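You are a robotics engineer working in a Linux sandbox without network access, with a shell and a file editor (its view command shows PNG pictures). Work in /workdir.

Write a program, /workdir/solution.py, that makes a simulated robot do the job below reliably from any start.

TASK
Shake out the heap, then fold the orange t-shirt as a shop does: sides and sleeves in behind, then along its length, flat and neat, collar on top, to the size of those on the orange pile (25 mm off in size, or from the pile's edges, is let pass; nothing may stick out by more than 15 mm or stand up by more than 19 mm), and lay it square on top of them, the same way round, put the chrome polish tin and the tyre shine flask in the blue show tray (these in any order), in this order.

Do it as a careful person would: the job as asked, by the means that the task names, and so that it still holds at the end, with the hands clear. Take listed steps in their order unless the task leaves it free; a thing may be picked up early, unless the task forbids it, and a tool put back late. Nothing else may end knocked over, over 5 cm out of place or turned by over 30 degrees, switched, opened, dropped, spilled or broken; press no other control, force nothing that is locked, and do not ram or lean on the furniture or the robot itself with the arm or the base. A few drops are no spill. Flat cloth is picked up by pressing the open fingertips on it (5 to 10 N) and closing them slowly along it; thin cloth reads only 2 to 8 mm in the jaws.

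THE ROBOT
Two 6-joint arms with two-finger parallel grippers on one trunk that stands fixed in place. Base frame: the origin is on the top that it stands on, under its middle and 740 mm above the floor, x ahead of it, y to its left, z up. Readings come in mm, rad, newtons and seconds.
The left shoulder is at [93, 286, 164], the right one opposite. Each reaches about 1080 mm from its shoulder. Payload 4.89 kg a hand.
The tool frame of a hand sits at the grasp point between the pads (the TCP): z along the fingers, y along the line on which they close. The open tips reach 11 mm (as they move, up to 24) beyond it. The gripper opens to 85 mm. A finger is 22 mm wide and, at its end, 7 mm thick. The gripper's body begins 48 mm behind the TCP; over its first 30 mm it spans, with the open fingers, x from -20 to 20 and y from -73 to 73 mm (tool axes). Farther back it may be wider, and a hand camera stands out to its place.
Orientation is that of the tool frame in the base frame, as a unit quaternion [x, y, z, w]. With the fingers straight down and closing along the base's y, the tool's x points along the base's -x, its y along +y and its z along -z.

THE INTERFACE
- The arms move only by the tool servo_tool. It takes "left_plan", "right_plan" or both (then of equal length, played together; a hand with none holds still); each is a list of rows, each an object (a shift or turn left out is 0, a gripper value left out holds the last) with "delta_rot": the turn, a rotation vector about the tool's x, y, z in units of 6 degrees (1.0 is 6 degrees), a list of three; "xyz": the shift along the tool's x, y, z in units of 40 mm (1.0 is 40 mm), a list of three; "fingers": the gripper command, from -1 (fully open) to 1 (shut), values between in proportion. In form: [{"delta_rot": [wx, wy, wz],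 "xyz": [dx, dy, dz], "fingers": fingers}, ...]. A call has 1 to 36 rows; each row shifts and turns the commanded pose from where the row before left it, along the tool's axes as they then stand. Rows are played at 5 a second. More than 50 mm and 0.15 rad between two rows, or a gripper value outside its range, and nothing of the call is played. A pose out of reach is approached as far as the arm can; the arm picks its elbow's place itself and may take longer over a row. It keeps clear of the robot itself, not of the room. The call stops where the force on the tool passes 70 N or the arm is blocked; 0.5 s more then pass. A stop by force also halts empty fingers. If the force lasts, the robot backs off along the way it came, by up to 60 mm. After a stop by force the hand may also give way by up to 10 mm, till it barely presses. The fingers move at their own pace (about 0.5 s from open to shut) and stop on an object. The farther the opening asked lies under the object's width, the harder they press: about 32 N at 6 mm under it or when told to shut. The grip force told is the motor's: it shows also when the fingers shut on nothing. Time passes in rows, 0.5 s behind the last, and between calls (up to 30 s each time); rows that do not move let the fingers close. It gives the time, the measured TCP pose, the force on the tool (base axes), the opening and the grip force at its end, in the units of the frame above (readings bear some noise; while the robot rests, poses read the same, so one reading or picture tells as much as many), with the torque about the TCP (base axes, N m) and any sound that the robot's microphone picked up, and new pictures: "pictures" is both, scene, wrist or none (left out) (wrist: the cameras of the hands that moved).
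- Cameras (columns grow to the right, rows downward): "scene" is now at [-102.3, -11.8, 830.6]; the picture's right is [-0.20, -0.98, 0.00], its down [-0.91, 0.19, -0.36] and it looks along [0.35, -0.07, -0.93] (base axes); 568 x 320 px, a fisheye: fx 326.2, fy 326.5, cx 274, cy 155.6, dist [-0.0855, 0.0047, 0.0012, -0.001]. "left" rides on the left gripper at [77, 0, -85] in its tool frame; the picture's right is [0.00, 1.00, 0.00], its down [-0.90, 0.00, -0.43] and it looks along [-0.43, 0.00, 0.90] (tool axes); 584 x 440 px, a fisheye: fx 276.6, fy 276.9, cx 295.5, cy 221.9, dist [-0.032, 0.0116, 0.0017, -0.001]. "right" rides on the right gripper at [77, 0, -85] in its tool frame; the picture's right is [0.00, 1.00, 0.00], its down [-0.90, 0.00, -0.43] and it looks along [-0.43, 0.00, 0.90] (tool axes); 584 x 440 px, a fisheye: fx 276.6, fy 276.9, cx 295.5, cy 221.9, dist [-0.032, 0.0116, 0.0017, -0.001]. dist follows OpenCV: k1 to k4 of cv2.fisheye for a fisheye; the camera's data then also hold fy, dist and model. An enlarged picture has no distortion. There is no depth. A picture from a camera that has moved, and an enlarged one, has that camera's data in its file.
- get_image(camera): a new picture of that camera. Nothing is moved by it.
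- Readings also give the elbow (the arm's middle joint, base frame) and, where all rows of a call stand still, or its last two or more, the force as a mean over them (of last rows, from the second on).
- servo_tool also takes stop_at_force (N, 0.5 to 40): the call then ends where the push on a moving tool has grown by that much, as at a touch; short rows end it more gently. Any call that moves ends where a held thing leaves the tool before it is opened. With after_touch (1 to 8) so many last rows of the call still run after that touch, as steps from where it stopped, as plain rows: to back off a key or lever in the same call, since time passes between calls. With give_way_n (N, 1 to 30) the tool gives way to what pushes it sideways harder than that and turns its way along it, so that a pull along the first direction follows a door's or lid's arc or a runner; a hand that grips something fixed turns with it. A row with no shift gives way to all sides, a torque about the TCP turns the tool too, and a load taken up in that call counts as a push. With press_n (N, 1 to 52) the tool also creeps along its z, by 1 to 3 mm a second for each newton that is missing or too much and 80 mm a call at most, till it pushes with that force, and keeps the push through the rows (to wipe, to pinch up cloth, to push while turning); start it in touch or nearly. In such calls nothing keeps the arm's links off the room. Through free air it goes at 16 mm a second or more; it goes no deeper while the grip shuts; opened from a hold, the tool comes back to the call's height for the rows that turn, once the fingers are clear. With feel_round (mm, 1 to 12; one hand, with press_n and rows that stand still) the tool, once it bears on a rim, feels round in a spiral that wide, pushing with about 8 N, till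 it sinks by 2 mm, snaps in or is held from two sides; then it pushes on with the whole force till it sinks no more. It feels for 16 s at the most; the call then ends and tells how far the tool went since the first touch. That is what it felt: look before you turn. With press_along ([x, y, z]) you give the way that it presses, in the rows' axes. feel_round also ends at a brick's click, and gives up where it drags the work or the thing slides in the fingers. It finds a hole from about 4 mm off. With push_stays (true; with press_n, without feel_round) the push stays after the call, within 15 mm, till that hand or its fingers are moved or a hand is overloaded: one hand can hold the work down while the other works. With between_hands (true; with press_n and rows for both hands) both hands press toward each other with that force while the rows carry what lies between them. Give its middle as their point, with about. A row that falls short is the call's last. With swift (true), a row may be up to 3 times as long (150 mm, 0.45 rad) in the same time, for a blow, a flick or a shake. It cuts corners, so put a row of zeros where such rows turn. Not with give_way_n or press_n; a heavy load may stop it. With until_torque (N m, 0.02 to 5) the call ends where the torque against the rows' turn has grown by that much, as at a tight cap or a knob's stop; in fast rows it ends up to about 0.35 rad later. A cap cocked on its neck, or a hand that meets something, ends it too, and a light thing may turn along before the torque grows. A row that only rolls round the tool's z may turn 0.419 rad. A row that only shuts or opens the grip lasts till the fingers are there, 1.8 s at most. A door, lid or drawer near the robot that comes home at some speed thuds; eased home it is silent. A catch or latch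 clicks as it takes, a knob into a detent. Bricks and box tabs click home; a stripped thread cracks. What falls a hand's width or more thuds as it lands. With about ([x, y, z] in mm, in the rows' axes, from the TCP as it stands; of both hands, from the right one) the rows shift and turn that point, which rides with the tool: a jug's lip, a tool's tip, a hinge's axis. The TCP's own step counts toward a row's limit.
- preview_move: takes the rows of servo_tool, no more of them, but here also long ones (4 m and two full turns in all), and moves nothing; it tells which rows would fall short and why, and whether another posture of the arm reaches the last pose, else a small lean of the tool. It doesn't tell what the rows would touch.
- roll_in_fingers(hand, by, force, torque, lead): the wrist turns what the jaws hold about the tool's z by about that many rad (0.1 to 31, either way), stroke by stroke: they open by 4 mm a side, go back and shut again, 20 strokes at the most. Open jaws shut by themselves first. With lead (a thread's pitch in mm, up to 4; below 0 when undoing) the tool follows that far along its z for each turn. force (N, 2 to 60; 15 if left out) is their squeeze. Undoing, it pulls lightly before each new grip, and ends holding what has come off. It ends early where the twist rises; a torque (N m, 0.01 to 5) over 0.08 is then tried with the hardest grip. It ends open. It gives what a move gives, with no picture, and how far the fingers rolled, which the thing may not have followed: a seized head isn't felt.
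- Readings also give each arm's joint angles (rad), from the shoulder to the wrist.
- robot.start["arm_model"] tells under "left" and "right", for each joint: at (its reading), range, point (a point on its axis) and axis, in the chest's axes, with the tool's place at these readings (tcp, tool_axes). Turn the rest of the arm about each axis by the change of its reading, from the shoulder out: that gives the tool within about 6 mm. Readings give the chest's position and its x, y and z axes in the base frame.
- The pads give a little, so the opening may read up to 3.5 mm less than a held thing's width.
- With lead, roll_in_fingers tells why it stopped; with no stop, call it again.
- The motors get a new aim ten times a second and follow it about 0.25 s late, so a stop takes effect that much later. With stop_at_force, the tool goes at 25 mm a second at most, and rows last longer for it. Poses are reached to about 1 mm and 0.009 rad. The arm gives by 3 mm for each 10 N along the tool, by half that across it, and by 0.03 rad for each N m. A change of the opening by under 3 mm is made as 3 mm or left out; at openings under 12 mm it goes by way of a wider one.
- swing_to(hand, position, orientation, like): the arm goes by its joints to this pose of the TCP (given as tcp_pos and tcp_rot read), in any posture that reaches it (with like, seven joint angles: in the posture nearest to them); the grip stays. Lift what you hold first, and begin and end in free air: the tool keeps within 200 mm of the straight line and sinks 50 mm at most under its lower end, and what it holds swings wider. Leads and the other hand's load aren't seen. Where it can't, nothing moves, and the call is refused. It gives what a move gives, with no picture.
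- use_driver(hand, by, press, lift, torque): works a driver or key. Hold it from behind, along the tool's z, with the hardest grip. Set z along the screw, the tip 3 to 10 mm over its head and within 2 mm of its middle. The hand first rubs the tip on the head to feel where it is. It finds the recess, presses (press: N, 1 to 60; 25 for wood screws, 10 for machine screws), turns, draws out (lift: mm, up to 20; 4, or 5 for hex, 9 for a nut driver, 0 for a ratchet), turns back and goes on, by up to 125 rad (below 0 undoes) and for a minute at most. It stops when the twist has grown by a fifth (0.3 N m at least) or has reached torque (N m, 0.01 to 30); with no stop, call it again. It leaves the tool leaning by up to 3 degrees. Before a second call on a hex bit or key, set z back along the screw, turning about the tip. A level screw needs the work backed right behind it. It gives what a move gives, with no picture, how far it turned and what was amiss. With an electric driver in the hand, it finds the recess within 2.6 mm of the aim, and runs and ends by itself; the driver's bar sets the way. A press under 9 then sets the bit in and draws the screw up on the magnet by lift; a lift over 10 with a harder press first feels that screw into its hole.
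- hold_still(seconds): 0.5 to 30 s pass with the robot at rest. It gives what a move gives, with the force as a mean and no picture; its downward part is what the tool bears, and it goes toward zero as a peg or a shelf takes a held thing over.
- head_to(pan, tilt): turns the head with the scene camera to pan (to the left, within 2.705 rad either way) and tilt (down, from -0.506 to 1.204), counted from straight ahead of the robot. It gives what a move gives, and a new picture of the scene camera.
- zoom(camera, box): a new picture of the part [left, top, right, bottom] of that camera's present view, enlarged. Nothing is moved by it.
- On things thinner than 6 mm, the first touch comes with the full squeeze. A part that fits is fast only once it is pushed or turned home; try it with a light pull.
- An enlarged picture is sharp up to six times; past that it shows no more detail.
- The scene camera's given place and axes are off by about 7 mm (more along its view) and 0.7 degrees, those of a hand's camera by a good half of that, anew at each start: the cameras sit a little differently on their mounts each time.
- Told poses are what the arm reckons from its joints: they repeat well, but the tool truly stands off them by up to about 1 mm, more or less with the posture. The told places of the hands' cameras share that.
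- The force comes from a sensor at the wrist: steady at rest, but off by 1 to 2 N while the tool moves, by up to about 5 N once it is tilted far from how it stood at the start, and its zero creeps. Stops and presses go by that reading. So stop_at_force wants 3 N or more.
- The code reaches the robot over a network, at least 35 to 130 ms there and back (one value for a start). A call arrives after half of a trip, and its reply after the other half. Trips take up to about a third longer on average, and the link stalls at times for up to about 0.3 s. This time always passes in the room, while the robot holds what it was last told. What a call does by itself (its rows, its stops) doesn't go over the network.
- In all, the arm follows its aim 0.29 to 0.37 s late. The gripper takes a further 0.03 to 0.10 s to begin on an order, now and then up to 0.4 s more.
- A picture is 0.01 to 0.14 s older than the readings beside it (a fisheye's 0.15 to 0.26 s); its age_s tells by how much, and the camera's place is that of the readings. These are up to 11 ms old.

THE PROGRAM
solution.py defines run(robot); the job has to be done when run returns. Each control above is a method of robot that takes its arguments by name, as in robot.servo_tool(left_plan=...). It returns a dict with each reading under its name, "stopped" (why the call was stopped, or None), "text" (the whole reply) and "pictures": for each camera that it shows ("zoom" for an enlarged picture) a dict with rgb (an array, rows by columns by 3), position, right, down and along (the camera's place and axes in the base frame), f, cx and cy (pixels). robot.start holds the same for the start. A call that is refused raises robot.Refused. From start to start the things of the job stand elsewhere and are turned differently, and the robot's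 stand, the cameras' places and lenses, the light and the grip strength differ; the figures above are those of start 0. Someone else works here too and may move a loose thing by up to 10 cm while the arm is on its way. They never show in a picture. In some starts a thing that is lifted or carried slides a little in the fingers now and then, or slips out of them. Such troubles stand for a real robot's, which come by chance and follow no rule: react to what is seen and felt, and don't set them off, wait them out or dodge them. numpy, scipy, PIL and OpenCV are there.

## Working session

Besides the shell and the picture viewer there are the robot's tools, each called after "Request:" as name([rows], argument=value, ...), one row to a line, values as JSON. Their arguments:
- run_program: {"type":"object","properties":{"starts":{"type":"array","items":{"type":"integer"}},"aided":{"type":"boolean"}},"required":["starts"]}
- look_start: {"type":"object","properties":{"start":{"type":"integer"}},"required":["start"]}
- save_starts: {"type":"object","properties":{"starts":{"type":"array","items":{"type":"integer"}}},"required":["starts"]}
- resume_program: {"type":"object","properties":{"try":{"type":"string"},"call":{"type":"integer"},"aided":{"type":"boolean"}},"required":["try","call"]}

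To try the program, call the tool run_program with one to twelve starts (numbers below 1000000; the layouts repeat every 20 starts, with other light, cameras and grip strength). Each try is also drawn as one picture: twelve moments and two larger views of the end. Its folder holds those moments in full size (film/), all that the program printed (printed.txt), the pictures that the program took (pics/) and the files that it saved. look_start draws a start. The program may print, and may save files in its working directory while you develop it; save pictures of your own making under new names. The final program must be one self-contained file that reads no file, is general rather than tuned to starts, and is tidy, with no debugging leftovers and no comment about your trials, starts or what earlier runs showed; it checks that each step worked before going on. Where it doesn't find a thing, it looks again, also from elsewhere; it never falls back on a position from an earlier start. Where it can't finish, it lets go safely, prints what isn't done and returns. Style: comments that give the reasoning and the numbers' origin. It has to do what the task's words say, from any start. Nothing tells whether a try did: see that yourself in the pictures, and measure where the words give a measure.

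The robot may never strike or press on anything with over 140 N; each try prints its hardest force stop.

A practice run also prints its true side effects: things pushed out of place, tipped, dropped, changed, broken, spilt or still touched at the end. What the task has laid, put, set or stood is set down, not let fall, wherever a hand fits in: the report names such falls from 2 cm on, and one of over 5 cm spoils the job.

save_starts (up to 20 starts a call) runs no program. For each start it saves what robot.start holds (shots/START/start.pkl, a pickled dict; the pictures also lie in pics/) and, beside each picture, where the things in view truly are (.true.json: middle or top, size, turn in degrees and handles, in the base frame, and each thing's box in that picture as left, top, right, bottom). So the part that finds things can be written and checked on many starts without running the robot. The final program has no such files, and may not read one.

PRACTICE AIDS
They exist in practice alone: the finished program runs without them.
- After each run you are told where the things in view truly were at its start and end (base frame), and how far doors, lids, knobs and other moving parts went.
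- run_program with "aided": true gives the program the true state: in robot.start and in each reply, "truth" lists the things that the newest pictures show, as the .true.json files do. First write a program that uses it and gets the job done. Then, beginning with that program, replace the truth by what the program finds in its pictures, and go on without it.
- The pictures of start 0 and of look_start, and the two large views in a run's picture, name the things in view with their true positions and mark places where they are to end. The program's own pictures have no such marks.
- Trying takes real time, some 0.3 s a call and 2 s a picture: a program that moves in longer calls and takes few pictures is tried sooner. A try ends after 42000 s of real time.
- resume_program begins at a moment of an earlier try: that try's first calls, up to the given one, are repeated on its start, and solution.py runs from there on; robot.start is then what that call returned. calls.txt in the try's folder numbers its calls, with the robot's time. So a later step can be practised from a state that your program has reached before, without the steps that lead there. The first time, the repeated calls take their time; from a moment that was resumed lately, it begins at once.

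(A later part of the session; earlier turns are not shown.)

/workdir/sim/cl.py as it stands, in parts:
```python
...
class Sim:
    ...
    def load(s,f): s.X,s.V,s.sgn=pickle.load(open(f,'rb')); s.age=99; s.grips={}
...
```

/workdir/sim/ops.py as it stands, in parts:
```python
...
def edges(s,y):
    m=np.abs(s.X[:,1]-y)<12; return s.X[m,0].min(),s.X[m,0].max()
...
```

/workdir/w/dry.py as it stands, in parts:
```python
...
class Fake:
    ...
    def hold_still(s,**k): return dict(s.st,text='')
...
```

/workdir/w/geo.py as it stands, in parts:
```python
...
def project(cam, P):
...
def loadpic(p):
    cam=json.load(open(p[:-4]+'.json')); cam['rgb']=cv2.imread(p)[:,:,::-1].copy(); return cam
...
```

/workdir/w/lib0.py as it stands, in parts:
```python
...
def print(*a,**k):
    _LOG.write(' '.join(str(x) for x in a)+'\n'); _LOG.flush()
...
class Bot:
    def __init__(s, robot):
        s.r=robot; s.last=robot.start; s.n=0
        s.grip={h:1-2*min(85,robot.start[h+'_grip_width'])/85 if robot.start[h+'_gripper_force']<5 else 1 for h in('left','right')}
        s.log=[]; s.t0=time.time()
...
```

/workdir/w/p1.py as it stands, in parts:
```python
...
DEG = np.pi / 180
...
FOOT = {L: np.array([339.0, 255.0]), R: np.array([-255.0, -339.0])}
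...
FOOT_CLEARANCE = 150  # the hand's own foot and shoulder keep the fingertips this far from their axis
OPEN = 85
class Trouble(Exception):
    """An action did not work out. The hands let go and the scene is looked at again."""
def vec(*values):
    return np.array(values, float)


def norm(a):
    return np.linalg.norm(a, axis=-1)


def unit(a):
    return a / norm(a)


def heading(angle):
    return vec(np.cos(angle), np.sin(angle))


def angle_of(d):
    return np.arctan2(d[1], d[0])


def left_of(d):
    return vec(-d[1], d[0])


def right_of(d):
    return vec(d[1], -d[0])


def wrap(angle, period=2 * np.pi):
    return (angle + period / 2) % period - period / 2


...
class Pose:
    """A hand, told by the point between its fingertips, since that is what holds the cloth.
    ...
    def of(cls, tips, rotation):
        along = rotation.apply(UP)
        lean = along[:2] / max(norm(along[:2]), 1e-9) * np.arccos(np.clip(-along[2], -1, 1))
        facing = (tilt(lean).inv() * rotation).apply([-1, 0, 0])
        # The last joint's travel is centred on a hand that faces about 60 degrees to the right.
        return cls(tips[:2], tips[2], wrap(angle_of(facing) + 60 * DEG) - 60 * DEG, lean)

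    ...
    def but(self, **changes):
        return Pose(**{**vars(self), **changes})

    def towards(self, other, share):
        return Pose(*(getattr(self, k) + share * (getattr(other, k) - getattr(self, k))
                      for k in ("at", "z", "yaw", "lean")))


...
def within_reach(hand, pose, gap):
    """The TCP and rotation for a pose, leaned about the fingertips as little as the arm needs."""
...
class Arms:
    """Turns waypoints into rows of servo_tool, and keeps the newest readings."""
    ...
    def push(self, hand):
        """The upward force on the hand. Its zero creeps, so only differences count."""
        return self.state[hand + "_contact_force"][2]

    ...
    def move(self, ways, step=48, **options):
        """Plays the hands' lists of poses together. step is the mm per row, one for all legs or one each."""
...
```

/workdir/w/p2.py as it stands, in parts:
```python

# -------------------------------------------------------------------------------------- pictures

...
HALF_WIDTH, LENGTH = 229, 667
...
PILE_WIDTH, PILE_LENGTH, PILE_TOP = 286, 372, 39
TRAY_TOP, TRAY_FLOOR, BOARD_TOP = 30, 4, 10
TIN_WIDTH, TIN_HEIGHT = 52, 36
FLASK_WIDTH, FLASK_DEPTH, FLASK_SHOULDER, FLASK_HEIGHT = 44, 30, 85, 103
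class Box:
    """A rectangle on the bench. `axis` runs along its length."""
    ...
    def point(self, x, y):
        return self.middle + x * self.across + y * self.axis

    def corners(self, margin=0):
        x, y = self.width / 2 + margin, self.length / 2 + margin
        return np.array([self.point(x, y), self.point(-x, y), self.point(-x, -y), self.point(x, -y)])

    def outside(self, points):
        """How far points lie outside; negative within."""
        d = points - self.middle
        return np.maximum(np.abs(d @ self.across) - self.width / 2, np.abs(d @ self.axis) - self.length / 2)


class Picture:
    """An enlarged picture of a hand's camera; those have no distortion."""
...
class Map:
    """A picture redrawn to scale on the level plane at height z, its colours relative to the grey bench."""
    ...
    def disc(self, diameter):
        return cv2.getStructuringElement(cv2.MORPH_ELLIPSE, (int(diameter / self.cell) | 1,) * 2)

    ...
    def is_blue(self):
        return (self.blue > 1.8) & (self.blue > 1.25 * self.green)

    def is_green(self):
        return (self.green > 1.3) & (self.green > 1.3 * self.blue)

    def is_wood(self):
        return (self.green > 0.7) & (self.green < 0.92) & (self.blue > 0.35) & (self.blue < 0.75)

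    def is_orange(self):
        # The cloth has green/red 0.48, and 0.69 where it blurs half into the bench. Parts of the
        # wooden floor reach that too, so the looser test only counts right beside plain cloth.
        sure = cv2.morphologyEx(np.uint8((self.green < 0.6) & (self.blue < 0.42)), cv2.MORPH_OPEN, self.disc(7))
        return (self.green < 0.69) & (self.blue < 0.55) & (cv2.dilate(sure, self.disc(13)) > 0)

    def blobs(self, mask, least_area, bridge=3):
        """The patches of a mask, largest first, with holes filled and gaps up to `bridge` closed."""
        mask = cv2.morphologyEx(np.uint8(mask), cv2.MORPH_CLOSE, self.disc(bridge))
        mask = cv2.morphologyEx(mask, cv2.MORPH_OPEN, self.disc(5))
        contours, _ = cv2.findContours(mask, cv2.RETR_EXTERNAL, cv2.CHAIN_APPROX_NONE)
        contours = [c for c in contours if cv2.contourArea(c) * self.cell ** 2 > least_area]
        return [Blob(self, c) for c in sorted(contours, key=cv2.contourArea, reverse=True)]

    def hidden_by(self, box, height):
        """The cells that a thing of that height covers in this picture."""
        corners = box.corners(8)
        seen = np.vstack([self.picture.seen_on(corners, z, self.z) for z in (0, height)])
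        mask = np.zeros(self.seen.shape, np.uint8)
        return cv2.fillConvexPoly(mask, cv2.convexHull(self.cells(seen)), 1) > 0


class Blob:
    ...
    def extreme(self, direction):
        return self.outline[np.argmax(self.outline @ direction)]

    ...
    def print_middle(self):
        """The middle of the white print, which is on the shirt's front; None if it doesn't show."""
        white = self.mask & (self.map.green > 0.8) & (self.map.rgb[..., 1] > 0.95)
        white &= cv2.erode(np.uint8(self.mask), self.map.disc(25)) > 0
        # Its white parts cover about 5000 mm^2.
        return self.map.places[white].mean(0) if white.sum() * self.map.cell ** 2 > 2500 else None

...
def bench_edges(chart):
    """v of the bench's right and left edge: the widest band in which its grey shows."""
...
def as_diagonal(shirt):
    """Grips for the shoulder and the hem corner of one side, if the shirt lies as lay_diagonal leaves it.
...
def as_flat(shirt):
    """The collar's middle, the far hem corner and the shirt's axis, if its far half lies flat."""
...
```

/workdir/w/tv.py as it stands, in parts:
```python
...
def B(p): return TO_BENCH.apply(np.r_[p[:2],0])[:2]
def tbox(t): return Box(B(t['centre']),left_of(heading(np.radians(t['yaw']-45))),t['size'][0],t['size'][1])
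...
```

View /workdir/w/t.png

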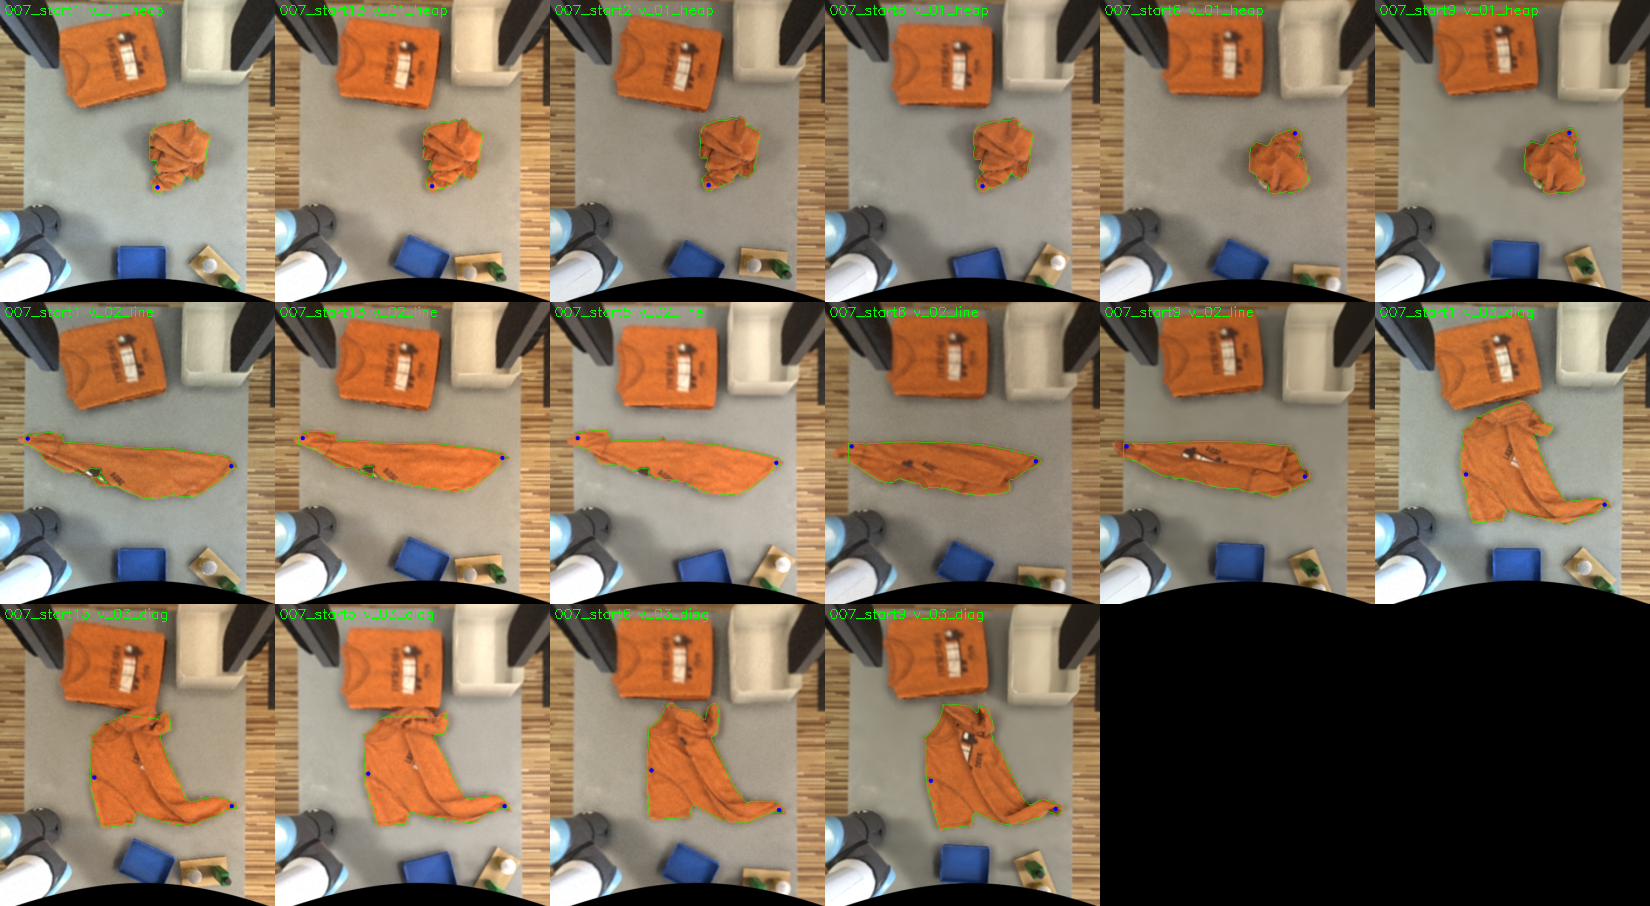

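```bash
cd /workdir; cat >> w/p2.py <<'E'


def as_folded(shirt):
    """The rectangle of a shirt whose sides are tucked in, and how far its long edges stray from it."""
    axis = max(shirt.box.axis, shirt.box.across, -shirt.box.across, key=lambda d: d[1])
    for _ in range(2):
        along = (shirt.outline - shirt.middle) @ axis
        # The shoulders slope for the top 35 mm, and the other end's corners are rounded.
        stations = shirt.middle + np.outer(np.linspace(along.min() + 40, along.max() - 65, 9), axis)
        near, far = (np.array([shirt.edge(s, side * right_of(axis)) for s in stations]) for side in (-1, 1))
        centres = (near + far) / 2
        axis = unit(centres[5:].mean(0) - centres[:4].mean(0))
    middle, across = centres.mean(0), right_of(axis)
    bottom = np.mean([shirt.edge(middle + x * across, -axis) for x in np.linspace(-80, 80, 5)], 0) @ axis
    top = (shirt.outline @ axis).max()
    box = Box(middle + ((top + bottom) / 2 - middle @ axis) * axis, axis, norm(far - near).mean(), top - bottom)
    return box, max(np.abs(box.outside(np.vstack([near, far]))).max(), box.outside(shirt.outline).max())


def find_tray(picture, near):
    chart = Map(picture, TRAY_TOP, near - 250, near + 250)
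    return next((b.box for b in chart.blobs(chart.is_blue(), 1.5e4, 9) if 110 < b.box.width < 160), None)


def find_flask(picture, near):
    """The flask's green shoulders. Its sides show as well unless the camera is right above it."""
    chart = Map(picture, BOARD_TOP + FLASK_SHOULDER, near - 250, near + 250, 1)
    return next((b.box for b in chart.blobs(chart.is_green(), 500, 25)), None)


def find_tin(picture, near):
    """The tin's lid mirrors the room, so it is known by its round rim rather than by a colour."""
    chart = Map(picture, BOARD_TOP + TIN_HEIGHT, near - 250, near + 250, 1)
    shade = cv2.GaussianBlur(np.log(chart.rgb), (0, 0), 1)
    slope_v, slope_u = np.gradient(shade, axis=(0, 1))
    rim = []
    for d in heading(np.arange(0, 360, 10) * DEG).T:
        outward, sideways = (np.abs(slope_u * a + slope_v * b).max(-1) for a, b in (d, left_of(d)))
        edge = cv2.dilate(np.clip((outward - sideways) / 0.03, 0, 1), chart.disc(3))
        rim.append(np.roll(edge, -np.round(TIN_WIDTH / 2 * d[::-1]).astype(int), (0, 1)))
    score = cv2.GaussianBlur(np.mean(rim, 0), (0, 0), 1)
    best = np.unravel_index(np.argmax(score), score.shape)
    return Box(chart.places[best], vec(0, 1), TIN_WIDTH, TIN_WIDTH) if score[best] > 0.6 else None
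E
cat > w/p3.py <<'E'


# ----------------------------------------------------------------------------------------- grips

FINGER = 7  # thick at its tip, and 22 wide
ACROSS_SHIRT = {L: -90 * DEG, R: 90 * DEG}  # yaws that close the jaws along u, with the cameras turned outward
STRIP_THICKNESS, PACKET_THICKNESS = 7, 14  # 4 and 8 sheets, as they read in the jaws
PIN_INSET = 36


def pinch(hand, at, yaw, gap):
    """The poses, from open to shut, that gather a ridge of cloth between the fingertips."""
    lean = Pose.of(vec(*at, 0), within_reach(hand, Pose(at, 0, yaw), gap)[1]).lean
    if norm(lean) > 0.5 * DEG:
        # Both tips must bear on the cloth, so a hand that has to lean closes across its lean.
        outward = angle_of(at - FOOT[hand])
        yaw, lean = outward, unit(lean) * (norm(lean) + 3 * DEG)
        at = at + unit(lean) * 11 * min(1, norm(lean) / 0.3)
    # Two sheets lie 3.4 high, and 2 deeper makes the 7 N that the pinch wants.
    return [Pose(at, 1.4 + 11 * np.sin(norm(lean)), yaw, lean, gap * share) for share in (1, 0.7, 0.4, 0, 0)]


def scoop(edge, inward, yaw, thickness):
    """The poses that take a folded edge with all its layers.

    The inner fingertip pins the cloth while the outer one sweeps along the bench and in under it.
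    """
    poses = []
    for gap in (60, 44, 30, 20, thickness):
        lean = np.arcsin(thickness / (gap + FINGER))
        at = edge + inward * (PIN_INSET - (gap + FINGER) / 2 * np.cos(lean))
        poses.append(Pose(at, (thickness + FINGER * np.sin(lean)) / 2 - 1.5, yaw, lean * inward, gap))
    return poses + [poses[-1].but(gap=0)]


def turned(pose, turn):
    return Pose.of(pose.tips, turn * pose.rotation)


# ------------------------------------------------------------------------------------------- job

VIEW = [146, 0, 446, 300]  # the part of a hand's picture that the fingers leave free
CAMERA_BEHIND = 77
OVERVIEW = Pose((500, -130), 620, 0)  # from here the left camera sees the bench's whole width
PARKED = Pose((60, -480), 390, 45 * DEG)  # here the right arm is out of that view

FOLD_LINE = 140  # from the shirt's middle
STRIP_WIDTH = 275
FOLD_FROM_COLLAR = 362
CARRY_FROM_COLLAR = 115
Z_HANG, Z_TURN, Z_BEYOND = 500, 250, 55
TUCK_HEIGHT = 160
NOSE_UP = 35 * DEG
CARRY_REACH = 1015
MOST_ACTIONS = 25


class Job:
    def __init__(self, robot):
        self.robot, self.arms = robot, Arms(robot)
        self.shift = np.zeros(3)

    # ---- looking

    def picture(self, hand):
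        self.robot.hold_still(seconds=0.5)  # a picture is up to 0.26 s old
        zoom = self.robot.zoom(camera=hand, box=VIEW)["pictures"]["zoom"]
        return Picture(zoom, self.shift * (hand == L))

    def withdraw(self, left):
        """Lifts both hands, parks the right one and brings the left one to a pose."""
        now = {hand: self.arms.pose(hand) for hand in (L, R)}
        ways = {hand: [pose.but(z=max(pose.z, 190), gap=OPEN)] for hand, pose in now.items()}
        ways[L] += [left.but(z=min(left.z, max(now[L].z, 390))), left]
        ways[R] += [PARKED.but(at=(250, -480), z=340)] * int(norm(now[R].at - PARKED.at) > 250) + [PARKED]
        self.arms.move(ways, 140)

    def survey(self):
        """Finds the bench's edges, the pile, and the free lane between it and the things by the robot."""
        self.withdraw(OVERVIEW)
        ahead = self.picture(L)
        # Turned half round about itself, the camera errs the opposite way, which reveals its error.
        self.arms.move({L: [OVERVIEW.but(at=2 * ahead.position[:2] - OVERVIEW.at, yaw=-180 * DEG)]}, 140)
        behind = self.picture(L)
        a, b = (np.float32(np.log(Map(p, 10, (180 + m, -480 + m), (680 - m, 60 - m), 1).blue))
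                for p, m in ((ahead, 25), (behind, 0)))
        self.shift = (vec(*cv2.minMaxLoc(cv2.matchTemplate(b, a, cv2.TM_CCOEFF_NORMED))[3], 25) - 25) / 2
        ahead.position += self.shift
        behind.position -= self.shift

        self.right_edge, self.left_edge = bench_edges(Map(ahead, 0, (200, -600), (900, 450)))
        chart = Map(behind, BOARD_TOP, (60, self.right_edge + 8), (400, 60))
        things = chart.blobs(chart.is_blue(), 5000) + chart.blobs(chart.is_wood(), 3000)
        chart = Map(ahead, PILE_TOP, (400, self.right_edge), (1100, self.left_edge))
        orange = chart.blobs(chart.is_orange(), 3e4)
        if not things or not orange:
            raise Trouble("the tray, the board or the pile is not in view")
        self.things_end = max(blob.outline[:, 0].max() for blob in things)
        self.things_middle = np.mean([blob.middle for blob in things], 0)
        self.home = self.pile = self.find_pile(max(orange, key=lambda blob: blob.middle[0]).middle)
        self.lane = (self.things_end + self.home.corners()[:, 0].min()) / 2

    def find_pile(self, near, top=PILE_TOP, beside=None):
        """The pile seen from right above, where none of its sides show. `beside` is a box to ignore."""
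        for _ in range(3):
            self.withdraw(Pose(near + vec(CAMERA_BEHIND - 60, 0), 440, 0))
            chart = Map(self.picture(L), top, near - 300, near + 300)
            mask = chart.is_orange() & ~(chart.hidden_by(beside, PILE_TOP) if beside else False)
            for blob in chart.blobs(mask, 5e4)[:1]:
                if norm(blob.box.middle - near) < 45 and abs(blob.box.length - PILE_LENGTH) < 60:
                    self.pile_seen = blob
                    return Box(blob.box.middle, blob.box.axis, PILE_WIDTH, PILE_LENGTH)
                near = blob.box.middle
        raise Trouble("the pile can't be made out")

    def find_shirt(self):
        for side in (0, -120, 120):
            self.withdraw(OVERVIEW.but(at=OVERVIEW.at + vec(0, side)))
            chart = Map(self.picture(L), 8, (160, self.right_edge + 2), (940, self.left_edge - 2))
            for shirt in chart.blobs(chart.is_orange() & ~chart.hidden_by(self.pile, PILE_TOP), 1.5e4, 9):
                return shirt
        raise Trouble("the shirt is not on the bench")

    # ---- taking hold of cloth and letting go

    def take(self, grips, force=7):
        """Comes down with open fingers, corrects the height by the force felt, and closes."""
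        arms = self.arms
        ways = {}
        for hand, (first, *_) in grips.items():
            now = arms.pose(hand)
            halfway = now.towards(first, 0.6).but(z=max(0.6 * now.z, 200), gap=first.gap)
            ways[hand] = [halfway, first.but(z=first.z + 120), first.but(z=first.z + 55)]
        arms.move(ways, [140, 140, 70])
        free = {hand: arms.push(hand) for hand in grips}
        arms.move({hand: [poses[0].but(z=poses[0].z + 15), poses[0]] for hand, poses in grips.items()}, [45, 20])
        closing = {}
        for hand, poses in grips.items():
            # The arm gives 0.3 mm for each N.
            rise = np.clip(0.3 * (arms.push(hand) - free[hand] - force), -2.5, 12)
            offset = arms.pose(hand).z - poses[0].z + rise
            closing[hand] = [pose.but(z=pose.z + offset) for pose in poses]
        arms.move(closing)
        for hand in grips:
            if arms.gap(hand) < 1.2:
                raise Trouble(f"the {hand} hand caught no cloth")

    def lay(self, ways, opening, step=48):
        """Follows the ways, then goes through each hand's opening poses and lifts clear."""
        count = len(ways[L])
        ways = {hand: ways[hand] + poses + [poses[-1].but(z=poses[-1].z + 45)] for hand, poses in opening.items()}
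        self.arms.move(ways, list(np.broadcast_to(step, count)) + [48] * (len(ways[L]) - count))

    def lay_pinched(self, ways, step=48):
        ends = {hand: way[-1] for hand, way in ways.items()}
        self.lay(ways, {hand: [end.but(z=end.z + dz, gap=40) for dz in (1, 2, 4)] for hand, end in ends.items()}, step)

    def put_down(self):
        """After a mishap: lays whatever cloth is still held into the lane, and opens both hands."""
        spots = {L: (self.lane + 70, self.right_edge + 430), R: (self.lane - 70, self.right_edge + 150)}
        now = {hand: self.arms.pose(hand) for hand in (L, R)}
        ways = {hand: [pose.but(z=max(pose.z, 300))] for hand, pose in now.items()}
        holding = [hand for hand in (L, R) if self.arms.asked[hand] < 20 and self.arms.gap(hand) > 1.2]
        if holding and max(now[hand].z for hand in holding) > 40:
            for hand in (L, R):
                over = Pose(spots[hand], 450, ACROSS_SHIRT[hand])
                ways[hand] += [over, over.but(z=30) if hand in holding else over]
            self.arms.move(ways, 90)
        self.arms.move({hand: [self.arms.pose(hand).but(gap=50)] * 2 for hand in (L, R)})

    # ---- from the heap to the flat shirt

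    def shake_out(self, shirt):
        """Hangs the shirt from its most outlying tip, shakes it and takes its lowest corner too."""
        outline = shirt.outline[self.pile.outside(shirt.outline) > 50]
        tip = outline[np.argmax(norm(outline - shirt.middle))]
        inward = shirt.inward(tip)
        self.take({L: pinch(L, tip + 18 * inward, wrap(angle_of(inward) + 65 * DEG, np.pi) - 65 * DEG, 70)}, 6)

        # Its diagonal is 777 long, so at 860 it hangs free.
        spot = vec(self.lane + 15, self.right_edge + 250)
        high = Pose(spot, 860, ACROSS_SHIRT[L], 60 * DEG * unit(spot - FOOT[L]))
        low = high.but(z=770)
        foot, line = vec(self.lane - 45, self.right_edge + 70), heading(77 * DEG)
        left = [self.arms.pose(L).but(z=180), high.but(z=580, lean=(0, 0)), high] + [low, low, high, high] * 2
        left += [Pose(foot, z, high.yaw) for z in (830, 765)]
        # Lowered at 45 degrees, the cloth is laid down from its lowest corner on without being dragged.
        left += [Pose(foot + s * line, 765 - s, high.yaw) for s in (120, 260, 450)]
        above = Pose(foot + 20 * line, 240, angle_of(line))
        waiting = above.but(at=foot - vec(260, 40), z=330)
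        right = [PARKED] * (len(left) - 3) + [waiting, waiting.towards(above, 0.3), above]
        self.arms.move({L: left, R: right}, [100, 100, 100] + [120] * 8 + [100, 70, 70, 70, 70])

        chart = Map(self.picture(R), 5, (foot[0] - 150, self.right_edge + 2), foot + vec(190, 280))
        for tail in chart.blobs(chart.is_orange(), 1500, 9)[:1]:
            corner = tail.extreme(-line)
            self.take({R: pinch(R, corner + 18 * tail.inward(corner), angle_of(line), 60)})
            # A shirt that hung shorter than its diagonal has touched down later.
            return self.lay_diagonal(735 - max((corner - foot) @ line - 80, 0))
        raise Trouble("the shirt's lowest corner is not in view")

    def lay_diagonal(self, span):
        """Held by a sleeve and the opposite hem corner, the other sleeve hangs lowest and is laid out flat."""
        lane, edge = self.lane, self.right_edge
        hang, onward = vec(max(lane - 420, 115), min(edge + 418, -62)), heading(-70 * DEG)
        stages = [  # the right hand's place and height; from it to the left hand: angle, share of the span
            (self.arms.pose(R).at, 260, 75, 0.75), ((lane - 255, edge + 180), 540, 47, 0.9), (hang, 520, 20, 1),
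            (hang - 20 * onward, 450, 20, 1), (hang + 220 * onward, 210, 20, 1),
            ((lane - 150, edge + 110), 110, 33, 0.65), ((lane - 110, edge + 50), 12, 43, 0.46)]
        right = [Pose(at, z, 35 * DEG) for at, z, _, _ in stages]
        left = [Pose(at + span * share * heading(degrees * DEG), z, -145 * DEG) for at, z, degrees, share in stages]
        left[0], left[-1] = left[0].but(z=420, yaw=-110 * DEG), left[-1].but(z=22)
        self.lay_pinched({L: left, R: right}, [80, 80, 80, 55, 55, 55, 55])

    def lay_flat(self, shoulder, corner):
        """Hangs the shirt from one side and lays it down towards the robot, the held side last."""
        self.take({L: pinch(L, shoulder, ACROSS_SHIRT[L], 45), R: pinch(R, corner, ACROSS_SHIRT[R], 45)})
        hem = min(self.right_edge + 15, -430)  # the left hand has to get past its own foot
        v = {R: hem, L: hem + 550}
        far = min(self.home.corners()[:, 0].min() + 15, 740)
        # The hands stop short of the things by the robot; the pleat that this leaves falls out later.
        beside_foot = FOOT[L][0] + np.sqrt(max(FOOT_CLEARANCE ** 2 - (FOOT[L][1] - v[L]) ** 2, 0))
        last = {R: max(far - 440, self.things_end + 45)}
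        last[L] = max(far - 440, self.things_end + 15, beside_foot if beside_foot > FOOT[L][0] else 0)
        ways = {}
        # The far sleeve hangs 120 lower than the body. It touches down first, further out, and so lies outward.
        for hand, first in ((L, far + 105), (R, min(far - 40, 650))):
            stages = [(far - 190, 610), (first, 565), (far, 440), (far - 220, 210), (0, 30), (0, 6)]
            ways[hand] = [self.arms.pose(hand).but(z=180)]
            ways[hand] += [Pose((max(u, last[hand]), v[hand]), z, ACROSS_SHIRT[hand]) for u, z in stages]
        self.lay_pinched(ways, [90, 90, 80, 55, 55, 55, 48])

    # ---- folding

    def strip_site(self, span):
        """Where the hands are to end the side fold: the right one's place, and the way to the left one."""
        def drawback(site):
            hem, axis = site
            shoulder = hem + span * axis
            turning_point = shoulder - (STRIP_WIDTH + Z_BEYOND) * right_of(axis)
            clashes = (FOOT_CLEARANCE - norm(turning_point - FOOT[L]),
                       30 - min(self.pile.outside(hem + y * axis) for y in np.arange(0, span + 30, 20)))
            return (10 * np.maximum(clashes, 0).sum() + 0.5 * max(STRIP_WIDTH + 410 - shoulder[0], 0)
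                    + 0.6 * hem[0] + 100 * axis[0] + 2 * (self.right_edge - hem[1]))

        least = self.things_end + 65 + STRIP_WIDTH
        return min(((vec(least + du, self.right_edge + dv), heading(degrees * DEG)) for du in range(0, 130, 10)
                    for dv in range(10, -40, -5) for degrees in range(78, 95, 2)), key=drawback)

    def fold_sides(self, shoulder, hem):
        """Folds both sides in behind, holding the far fold line at the shoulder and the hem.

        Hanging from that line, the far side drops behind the body by itself. The near side is laid down
        first, towards the robot; the hands then turn back and lay the body over it.
        """
        self.take({L: pinch(L, shoulder, ACROSS_SHIRT[L], 40), R: pinch(R, hem, ACROSS_SHIRT[R], 40)})
        span = norm(shoulder - hem) + 12  # a slight pull keeps the fold straight
        end, axis = self.strip_site(span)
        across, w = right_of(axis), STRIP_WIDTH
        stages = [(-130, 330), (-70, Z_HANG + 15), (-70, Z_HANG), (-w - Z_BEYOND, Z_TURN), (-140, 110), (-40, 27), (0, 6)]
        ways = {}
        for hand, y in ((L, span), (R, 0)):
            now, yaw = self.arms.pose(hand), ACROSS_SHIRT[hand] + angle_of(across)
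            ways[hand] = [now.but(at=now.at - 50 * across + 0.01 * (y - span / 2) * axis, z=120)]
            ways[hand] += [Pose(end + y * axis + x * across, z, yaw) for x, z in stages]
        self.lay_pinched(ways, [60, 80, 80, 10, 48, 48, 48, 30])

    def fold_length(self, strip, edges):
        """Lifts the strip a little at the fold's place and rolls it back over its own hem end."""
        axis, across = strip.axis, strip.across
        grips = {hand: scoop(edges[hand], side * across, ACROSS_SHIRT[hand] + angle_of(across), STRIP_THICKNESS)
                 for hand, side in ((L, -1), (R, 1))}
        self.take(grips, 5)
        tail, h = strip.length - FOLD_FROM_COLLAR, TUCK_HEIGHT
        # Moving towards the collar first drags the hem along, so that the fold will end on the bench.
        back = (self.right_edge + 20 - min(edge[1] for edge in edges.values())) / axis[1]
        hem = back + tail + 20
        ahead = hem + tail + 25 - h
        stages = [(25, h / 2), (0.7 * h, h), (ahead, h), (hem - 150, h), (back + 35, 0.45 * h), (back, 10)]
        ways = {hand: [poses[-1].but(at=poses[-1].at + y * axis, z=poses[-1].z + z) for y, z in stages]
                for hand, poses in grips.items()}
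        self.lay(ways, {hand: [pose.but(at=pose.at + back * axis, z=pose.z + 10) for pose in poses[-2::-1]]
                        for hand, poses in grips.items()})

    # ---- onto the pile

    def slide_pile(self, goal):
        """Moves the pile in one stroke of the open fingers against a long side."""
        pile = self.pile
        shift, turn = goal.middle - pile.middle, wrap(angle_of(goal.axis) - angle_of(pile.axis))
        side = -np.sign(shift @ pile.across)
        # Pushed off its middle by c, a sliding box turns by c / 127^2 for each mm; 127 is its mean radius.
        offset = np.clip(side * 127 ** 2 * turn / norm(shift), -115, 115)

        def fingers(share, distance, z):
            box = Box(pile.middle + share * shift, heading(angle_of(pile.axis) + share * turn), 0, 0)
            # From the robot's side the hand leans, so that only its tips touch, below what lies on top.
            lean = 20 * DEG * box.across * (side < 0)
            return Pose(box.point(side * (PILE_WIDTH / 2 + 10 + distance), offset), z, angle_of(box.across), lean, OPEN)

        self.arms.move({L: [fingers(0, 25, 220), fingers(0, 25, 80)]}, 120)
        self.arms.move({L: [fingers(0, 25, 9)] + [fingers(share, 0, 9) for share in np.linspace(0, 1, 5)]
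                        + [fingers(1, 20, 9), fingers(1, 25, 90)]}, [35] + [13] * 5 + [25, 45])

    def bring_pile_in_reach(self, packet):
        """The right arm can't reach over the pile where it stands, so it is drawn closer for a moment."""
        def reach(pile):
            return norm(pile.point(PIN_INSET - packet.width / 2, packet.length / 2 - CARRY_FROM_COLLAR) - FOOT[R])

        def drawback(goal):
            room = min(packet.outside(goal.point(-goal.width / 2, y)) for y in np.linspace(-0.5, 0.5, 12) * goal.length)
            return 3 * max(reach(goal) - CARRY_REACH, 0) + 5 * max(45 - room, 0) + 0.1 * norm(goal.middle - pile.middle)

        for _ in range(2):
            pile = self.pile
            if reach(pile) < CARRY_REACH + 15:
                return
            start = angle_of(pile.axis)
            goals = [Box(pile.middle + travel * left_of(heading(start + turn / 2)), heading(start + turn), pile.width, pile.length)
                     for travel in range(15, 220, 5) for turn in np.linspace(0, 115 * travel / 127 ** 2, 9)
                     if start + turn < 112 * DEG or turn == 0]
            goal = min(goals, key=drawback)
            self.slide_pile(goal)
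            self.pile = self.find_pile(goal.middle, beside=packet)

    def stack(self, packet):
        """Carries the packet by its long sides, where the grips also hold its hem, and lays it on the pile."""
        pile, grip_y = self.pile, packet.length / 2 - CARRY_FROM_COLLAR
        sides = {L: 1, R: -1}

        def grips(box):
            return {hand: scoop(box.point(side * packet.width / 2, grip_y), -side * box.across,
                                angle_of(-box.axis), PACKET_THICKNESS) for hand, side in sides.items()}

        self.take(grips(packet), 5)
        tail = packet.length - CARRY_FROM_COLLAR
        between = Box((packet.middle + pile.middle) / 2, unit(packet.axis + pile.axis), 0, 0)
        stages = [  # over which box, how far towards its collar, how high, and how much nose up
            (packet, -20, 110, 0.5), (packet, -90, tail + 30, 1), (between, -130, tail + 70, 1),
            (pile, -tail - 10, tail + 65, 1), (pile, -tail - 10, tail + PILE_TOP, 1),
            (pile, -90, PILE_TOP + 90, 1), (pile, 0, PILE_TOP + 25, 1), (pile, 0, PILE_TOP + 3, 0)]
        ways = {L: [], R: []}
        for box, y, z, nose in stages:
            for hand, poses in grips(box).items():
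                pose = turned(poses[-1], Rotation.from_rotvec(nose * NOSE_UP * vec(*box.across, 0)))
                ways[hand].append(pose.but(at=pose.at + y * box.axis, z=pose.z + z))
        opening = {hand: [pose.but(z=pose.z + PILE_TOP + 3) for pose in poses[-2::-1]] for hand, poses in grips(pile).items()}
        self.lay(ways, opening)

    def return_pile(self):
        for _ in range(3):
            self.pile = self.find_pile(self.pile.middle, PILE_TOP + 10)
            if abs((self.home.middle - self.pile.middle) @ self.pile.across) < 12:
                break
            self.slide_pile(self.home)
            self.pile = self.home

    def next_action(self, shirt):
        """Does what the shirt's present shape calls for. True once it lies on the pile."""
        diagonal, flat, printed = as_diagonal(shirt), as_flat(shirt), shirt.print_middle()
        if printed is not None and shirt.fill > 0.8:
            box, ragged = as_folded(shirt)
            neat = ragged < 30 and abs(box.width - PILE_WIDTH) < 35 and abs((printed - box.middle) @ box.across) < 35
            if neat and abs(box.length - PILE_LENGTH) < 45:
                self.bring_pile_in_reach(box)
                self.stack(box)
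                return True
            if neat and abs(box.length - LENGTH) < 50:
                fold = box.point(0, box.length / 2 - FOLD_FROM_COLLAR)
                self.fold_length(box, {L: shirt.edge(fold, box.across), R: shirt.edge(fold, -box.across)})
                return False
        if flat:
            collar, corner, axis = flat
            across = right_of(axis)
            if printed is None:
                # Face down: laid towards the robot from its far side, it is turned over.
                self.lay_flat(shirt.edge(collar + 200 * across - 150 * axis, axis) - 15 * axis, corner + 18 * shirt.inward(corner))
            else:
                self.fold_sides(shirt.edge(collar + FOLD_LINE * across - 150 * axis, axis) - 16 * axis,
                                shirt.edge(corner + (FOLD_LINE - HALF_WIDTH) * across + 100 * axis, -axis) + 16 * axis)
        elif diagonal:
            self.lay_flat(*diagonal)
        else:
            self.shake_out(shirt)
        return False

    def fold_shirt(self):
        for _ in range(MOST_ACTIONS):
            shirt = self.find_shirt()
            try:
                if self.next_action(shirt):
                    return self.return_pile()
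            except Trouble as trouble:
                print("Once more, since", trouble)
                self.put_down()
        raise Trouble("the shirt would not fold neatly")

    # ---- the tin and the flask

    def locate(self, find, near, z):
        """Moves the right camera over a thing till it is seen from right above, first from higher up if need be."""
        def seen_from(spot, height):
            now = self.arms.pose(R)
            pose = Pose(spot + CAMERA_BEHIND * heading(PARKED.yaw), height, PARKED.yaw, gap=OPEN)
            self.arms.move({R: [now.but(z=max(now.z, 150)), pose]}, 110)
            return find(self.picture(R), spot)

        wider = [self.things_middle + offset for offset in ((0, 0), (0, -150), (0, 120), (120, -50))]
        for _ in range(8):
            box = seen_from(near, z)
            while box is None and wider:
                box, near = seen_from(wider.pop(0), 400), None
            if box is None:
                break
            if near is not None and norm(box.middle - near) < 10:
                return box
            near = box.middle
        raise Trouble("it is nowhere in view")

    def put_in_tray(self, find, width, grip_z, end):
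        """Stands a thing in one half of the tray, gripped across `width` with the tips at height grip_z."""
        arms, near, tray = self.arms, self.things_middle, None
        for _ in range(5):
            tray = self.locate(find_tray, tray.middle if tray else near, 260)
            thing = self.locate(find, near, 170)
            near = thing.middle
            if tray.outside(thing.middle) < -width / 2:
                return
            # In the tray the camera stands out over the rim, away from the other half.
            yaw = wrap(angle_of(-end * tray.axis) + 25 * DEG) - 25 * DEG
            grip_yaw = yaw if find is find_tin else yaw + wrap(angle_of(thing.across) - yaw, np.pi)
            if not -170 * DEG < grip_yaw < 120 * DEG:
                grip_yaw -= np.sign(grip_yaw) * np.pi
            grip = Pose(thing.middle, grip_z, grip_yaw, gap=OPEN)
            arms.move({R: [grip.but(z=170), grip.but(z=grip_z + 70)]})
            arms.move({R: [grip]}, 20, stop_at_force=5)
            if not arms.state["stopped"]:
                arms.move({R: [grip.but(gap=gap) for gap in (width + 10, width + 2, width - 5, width - 5)]})
            if abs(arms.gap(R) - width) < 4.5 and arms.state[R + "_gripper_force"] > 8:
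                spot = tray.point(0, 38 * end)
                try:
                    # Carried just high enough to clear the rim and its neighbour.
                    clear = grip_z + BOARD_TOP + TIN_HEIGHT - 2
                    arms.move({R: [Pose(thing.middle, clear, grip_yaw), Pose(spot, clear, yaw), Pose(spot, grip_z + 28, yaw)]}, 30)
                    arms.move({R: [Pose(spot, grip_z - 12, yaw)]}, 8, stop_at_force=4)
                    near = spot
                except Trouble as trouble:
                    print("Once more, since", trouble)
            arms.move({R: [arms.pose(R).but(gap=max(width + 20, arms.gap(R)))] * 3})
        raise Trouble("it could not be stood in the tray")


def run(robot):
    job = Job(robot)
    steps = {
        "looking the bench over": job.survey,
        "folding the t-shirt onto the pile": job.fold_shirt,
        "putting the flask in the tray": lambda: job.put_in_tray(find_flask, FLASK_WIDTH, 55, 1),
        "putting the tin in the tray": lambda: job.put_in_tray(find_tin, TIN_WIDTH, 22, -1),
        "clearing the hands": lambda: job.withdraw(OVERVIEW)}
    for done, step in enumerate(steps.values()):
        try:
            step()
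        except (Trouble, robot.Refused) as trouble:
            print(f"Stopped, since {trouble}. Not done:", ", ".join(list(steps)[done:]))
            return
E
cat > w/tv2.py <<'E'
import sys,glob,cv2,numpy as np,pickle,json
sys.path.insert(0,'/workdir/w')
from geo import loadpic,tile,project
from tv import *
def pinhole(cam,box=(146,0,446,300),n=584):
    # re-render a fisheye picture as an enlarged one
    cx,cy=(box[0]+box[2])/2,(box[1]+box[3])/2
    r,d,a=(np.array(cam[k]) for k in('right','down','along'))
    th=(cy-cam['cy'])/cam['f']; a2=a*np.cos(th)+d*np.sin(th); d2=d*np.cos(th)-a*np.sin(th)
    f=n/2/np.tan(150/cam['f']); X,Y=np.meshgrid(np.arange(n)-n/2,np.arange(n)-n/2)
    P=np.array(cam['position'])+X[...,None]*r+Y[...,None]*d2+f*a2
    rgb=cv2.remap(cam['rgb'],project(cam,P).astype(np.float32),None,cv2.INTER_CUBIC)
    return dict(rgb=rgb,f=f,cx=n/2,cy=n/2,position=cam['position'],right=r,down=d2,along=a2)
if __name__=='__main__':
  a=[]
  for s in (0,1,2,3,5,6,9,10,13,16,17,18):
    T={}
    for n,name,note,o in pickle.load(open(f'runs/004_start{s}/log.pkl','rb')):
        for t in reversed(o.get('truth') or []): T[t['name']]=t
    pic=Picture(pinhole(loadpic(f'runs/004_start{s}/pics/001_right.png')),0); near=vec(190,-250)
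    res=[f(pic,near) for f in (find_tray,find_flask,find_tin)]
    out=[]
    for b,n in zip(res,('blue show tray','tyre shine flask','chrome polish tin')):
        out.append('None' if b is None else '%s %dx%d'%((b.middle-B(T[n]['centre'])).round() if n in T else '?',b.width,b.length))
    p=Picture(loadpic(f'runs/004_start{s}/pics/003_zoom.png'),0)
    t=T.get('folded orange t-shirt')
    if t:
        m=Map(p,39,B(t['centre'])-300,B(t['centre'])+300); b=m.blobs(m.is_orange(),5e4)[0].box; tb=tbox(t); d=b.middle-tb.middle
        out.append('pile %s yaw %d | %.1f %.1f %dx%d %.1f'%(tb.middle.round(),t['yaw']-45,d@tb.across,d@tb.axis,b.width,b.length,np.degrees(wrap(angle_of(b.axis)-angle_of(tb.axis)))))
    print(s,out)
E
python3 w/tv2.py; python3 -c "
import pickle
for n,name,note,o in pickle.load(open('runs/007_start1/log.pkl','rb')):
    for t in o.get('truth') or []:
        if 'tray' in t['name'] or 'tub' in t['name']: T=globals().setdefault('T',{}); T[t['name']]=t
        if t['name']=='orange t-shirt' and name=='zoom': print(n,t['lies_open'],t['top_z'])
print(T)"
```

```text
0 ['? 129x180', '[-5. -1.] 29x42', '[-7. -3.] 52x52', 'pile [850.  21.] yaw 0 | 7.5 -5.3 275x352 0.0']
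1 ['? 128x176', '[-2. -1.] 27x43', '[-1. -4.] 52x52', 'pile [921.   4.] yaw 14 | -2.5 -3.6 275x351 -0.7']
2 ['? 130x175', '[-6.  9.] 32x43', '[-4.  2.] 52x52', 'pile [902. -16.] yaw -10 | 7.4 -5.0 276x353 -0.5']
3 ['? 131x143', '[-8.  8.] 32x47', '[-3. 10.] 52x52']
5 ['? 130x171', '[-5.  4.] 28x41', '[-7.  2.] 52x52', 'pile [903. -25.] yaw -1 | 7.1 -2.3 275x351 0.4']
6 ['? 129x178', '[-9.  5.] 28x43', '[-10.   2.] 52x52']
9 ['? 130x177', '[-16.  13.] 34x50', '[-11.  10.] 52x52']
10 ['? 128x173', '[0. 8.] 25x48', '[-0.  2.] 52x52', 'pile [844.  -4.] yaw -6 | 1.9 -5.8 273x351 0.3']
13 ['? 132x179', '[-6. -1.] 31x43', '[-5. -3.] 52x52', 'pile [917.  -2.] yaw -7 | 1.7 -2.1 271x347 -0.5']
16 ['? 136x173', '[-5.  4.] 27x42', '[-3.  0.] 52x52', 'pile [866.  -9.] yaw 4 | 5.8 -3.2 274x351 0.4']
17 ['? 131x171', '[5. 7.] 27x44', '[6. 4.] 52x52', 'pile [815. -23.] yaw -6 | 5.9 -0.0 275x350 0.1']
18 ['? 133x172', '[-5. -3.] 28x40', '[-4. -5.] 52x52', 'pile [916.  -4.] yaw -17 | 2.3 0.4 273x351 0.6']
6 0.12 144.0
17 0.31 48.0
27 0.4 60.0
32 0.14 637.0
38 0.8 33.0
48 0.66 35.0
58 0.58 33.0
68 0.33 56.0
{'meet tray': {'name': 'meet tray', 'top': [226.0, 59.0, 4.0], 'size': [124.0, 164.0], 'yaw': 45.0}, 'blue show tray': {'name': 'blue show tray', 'centre': [226.0, 59.0, 15.0], 'size': [130.0, 170.0, 30.0], 'yaw': 45.0, 'tilt': 0, 'foot_top_z': [0.0, 30.0]}, 'white washing tub': {'name': 'white washing tub', 'centre': [964.0, 452.0, 40.0], 'size': [290.0, 220.0, 80.0], 'yaw': 45.0, 'tilt': 0, 'foot_top_z': [0.0, 80.0]}}
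```

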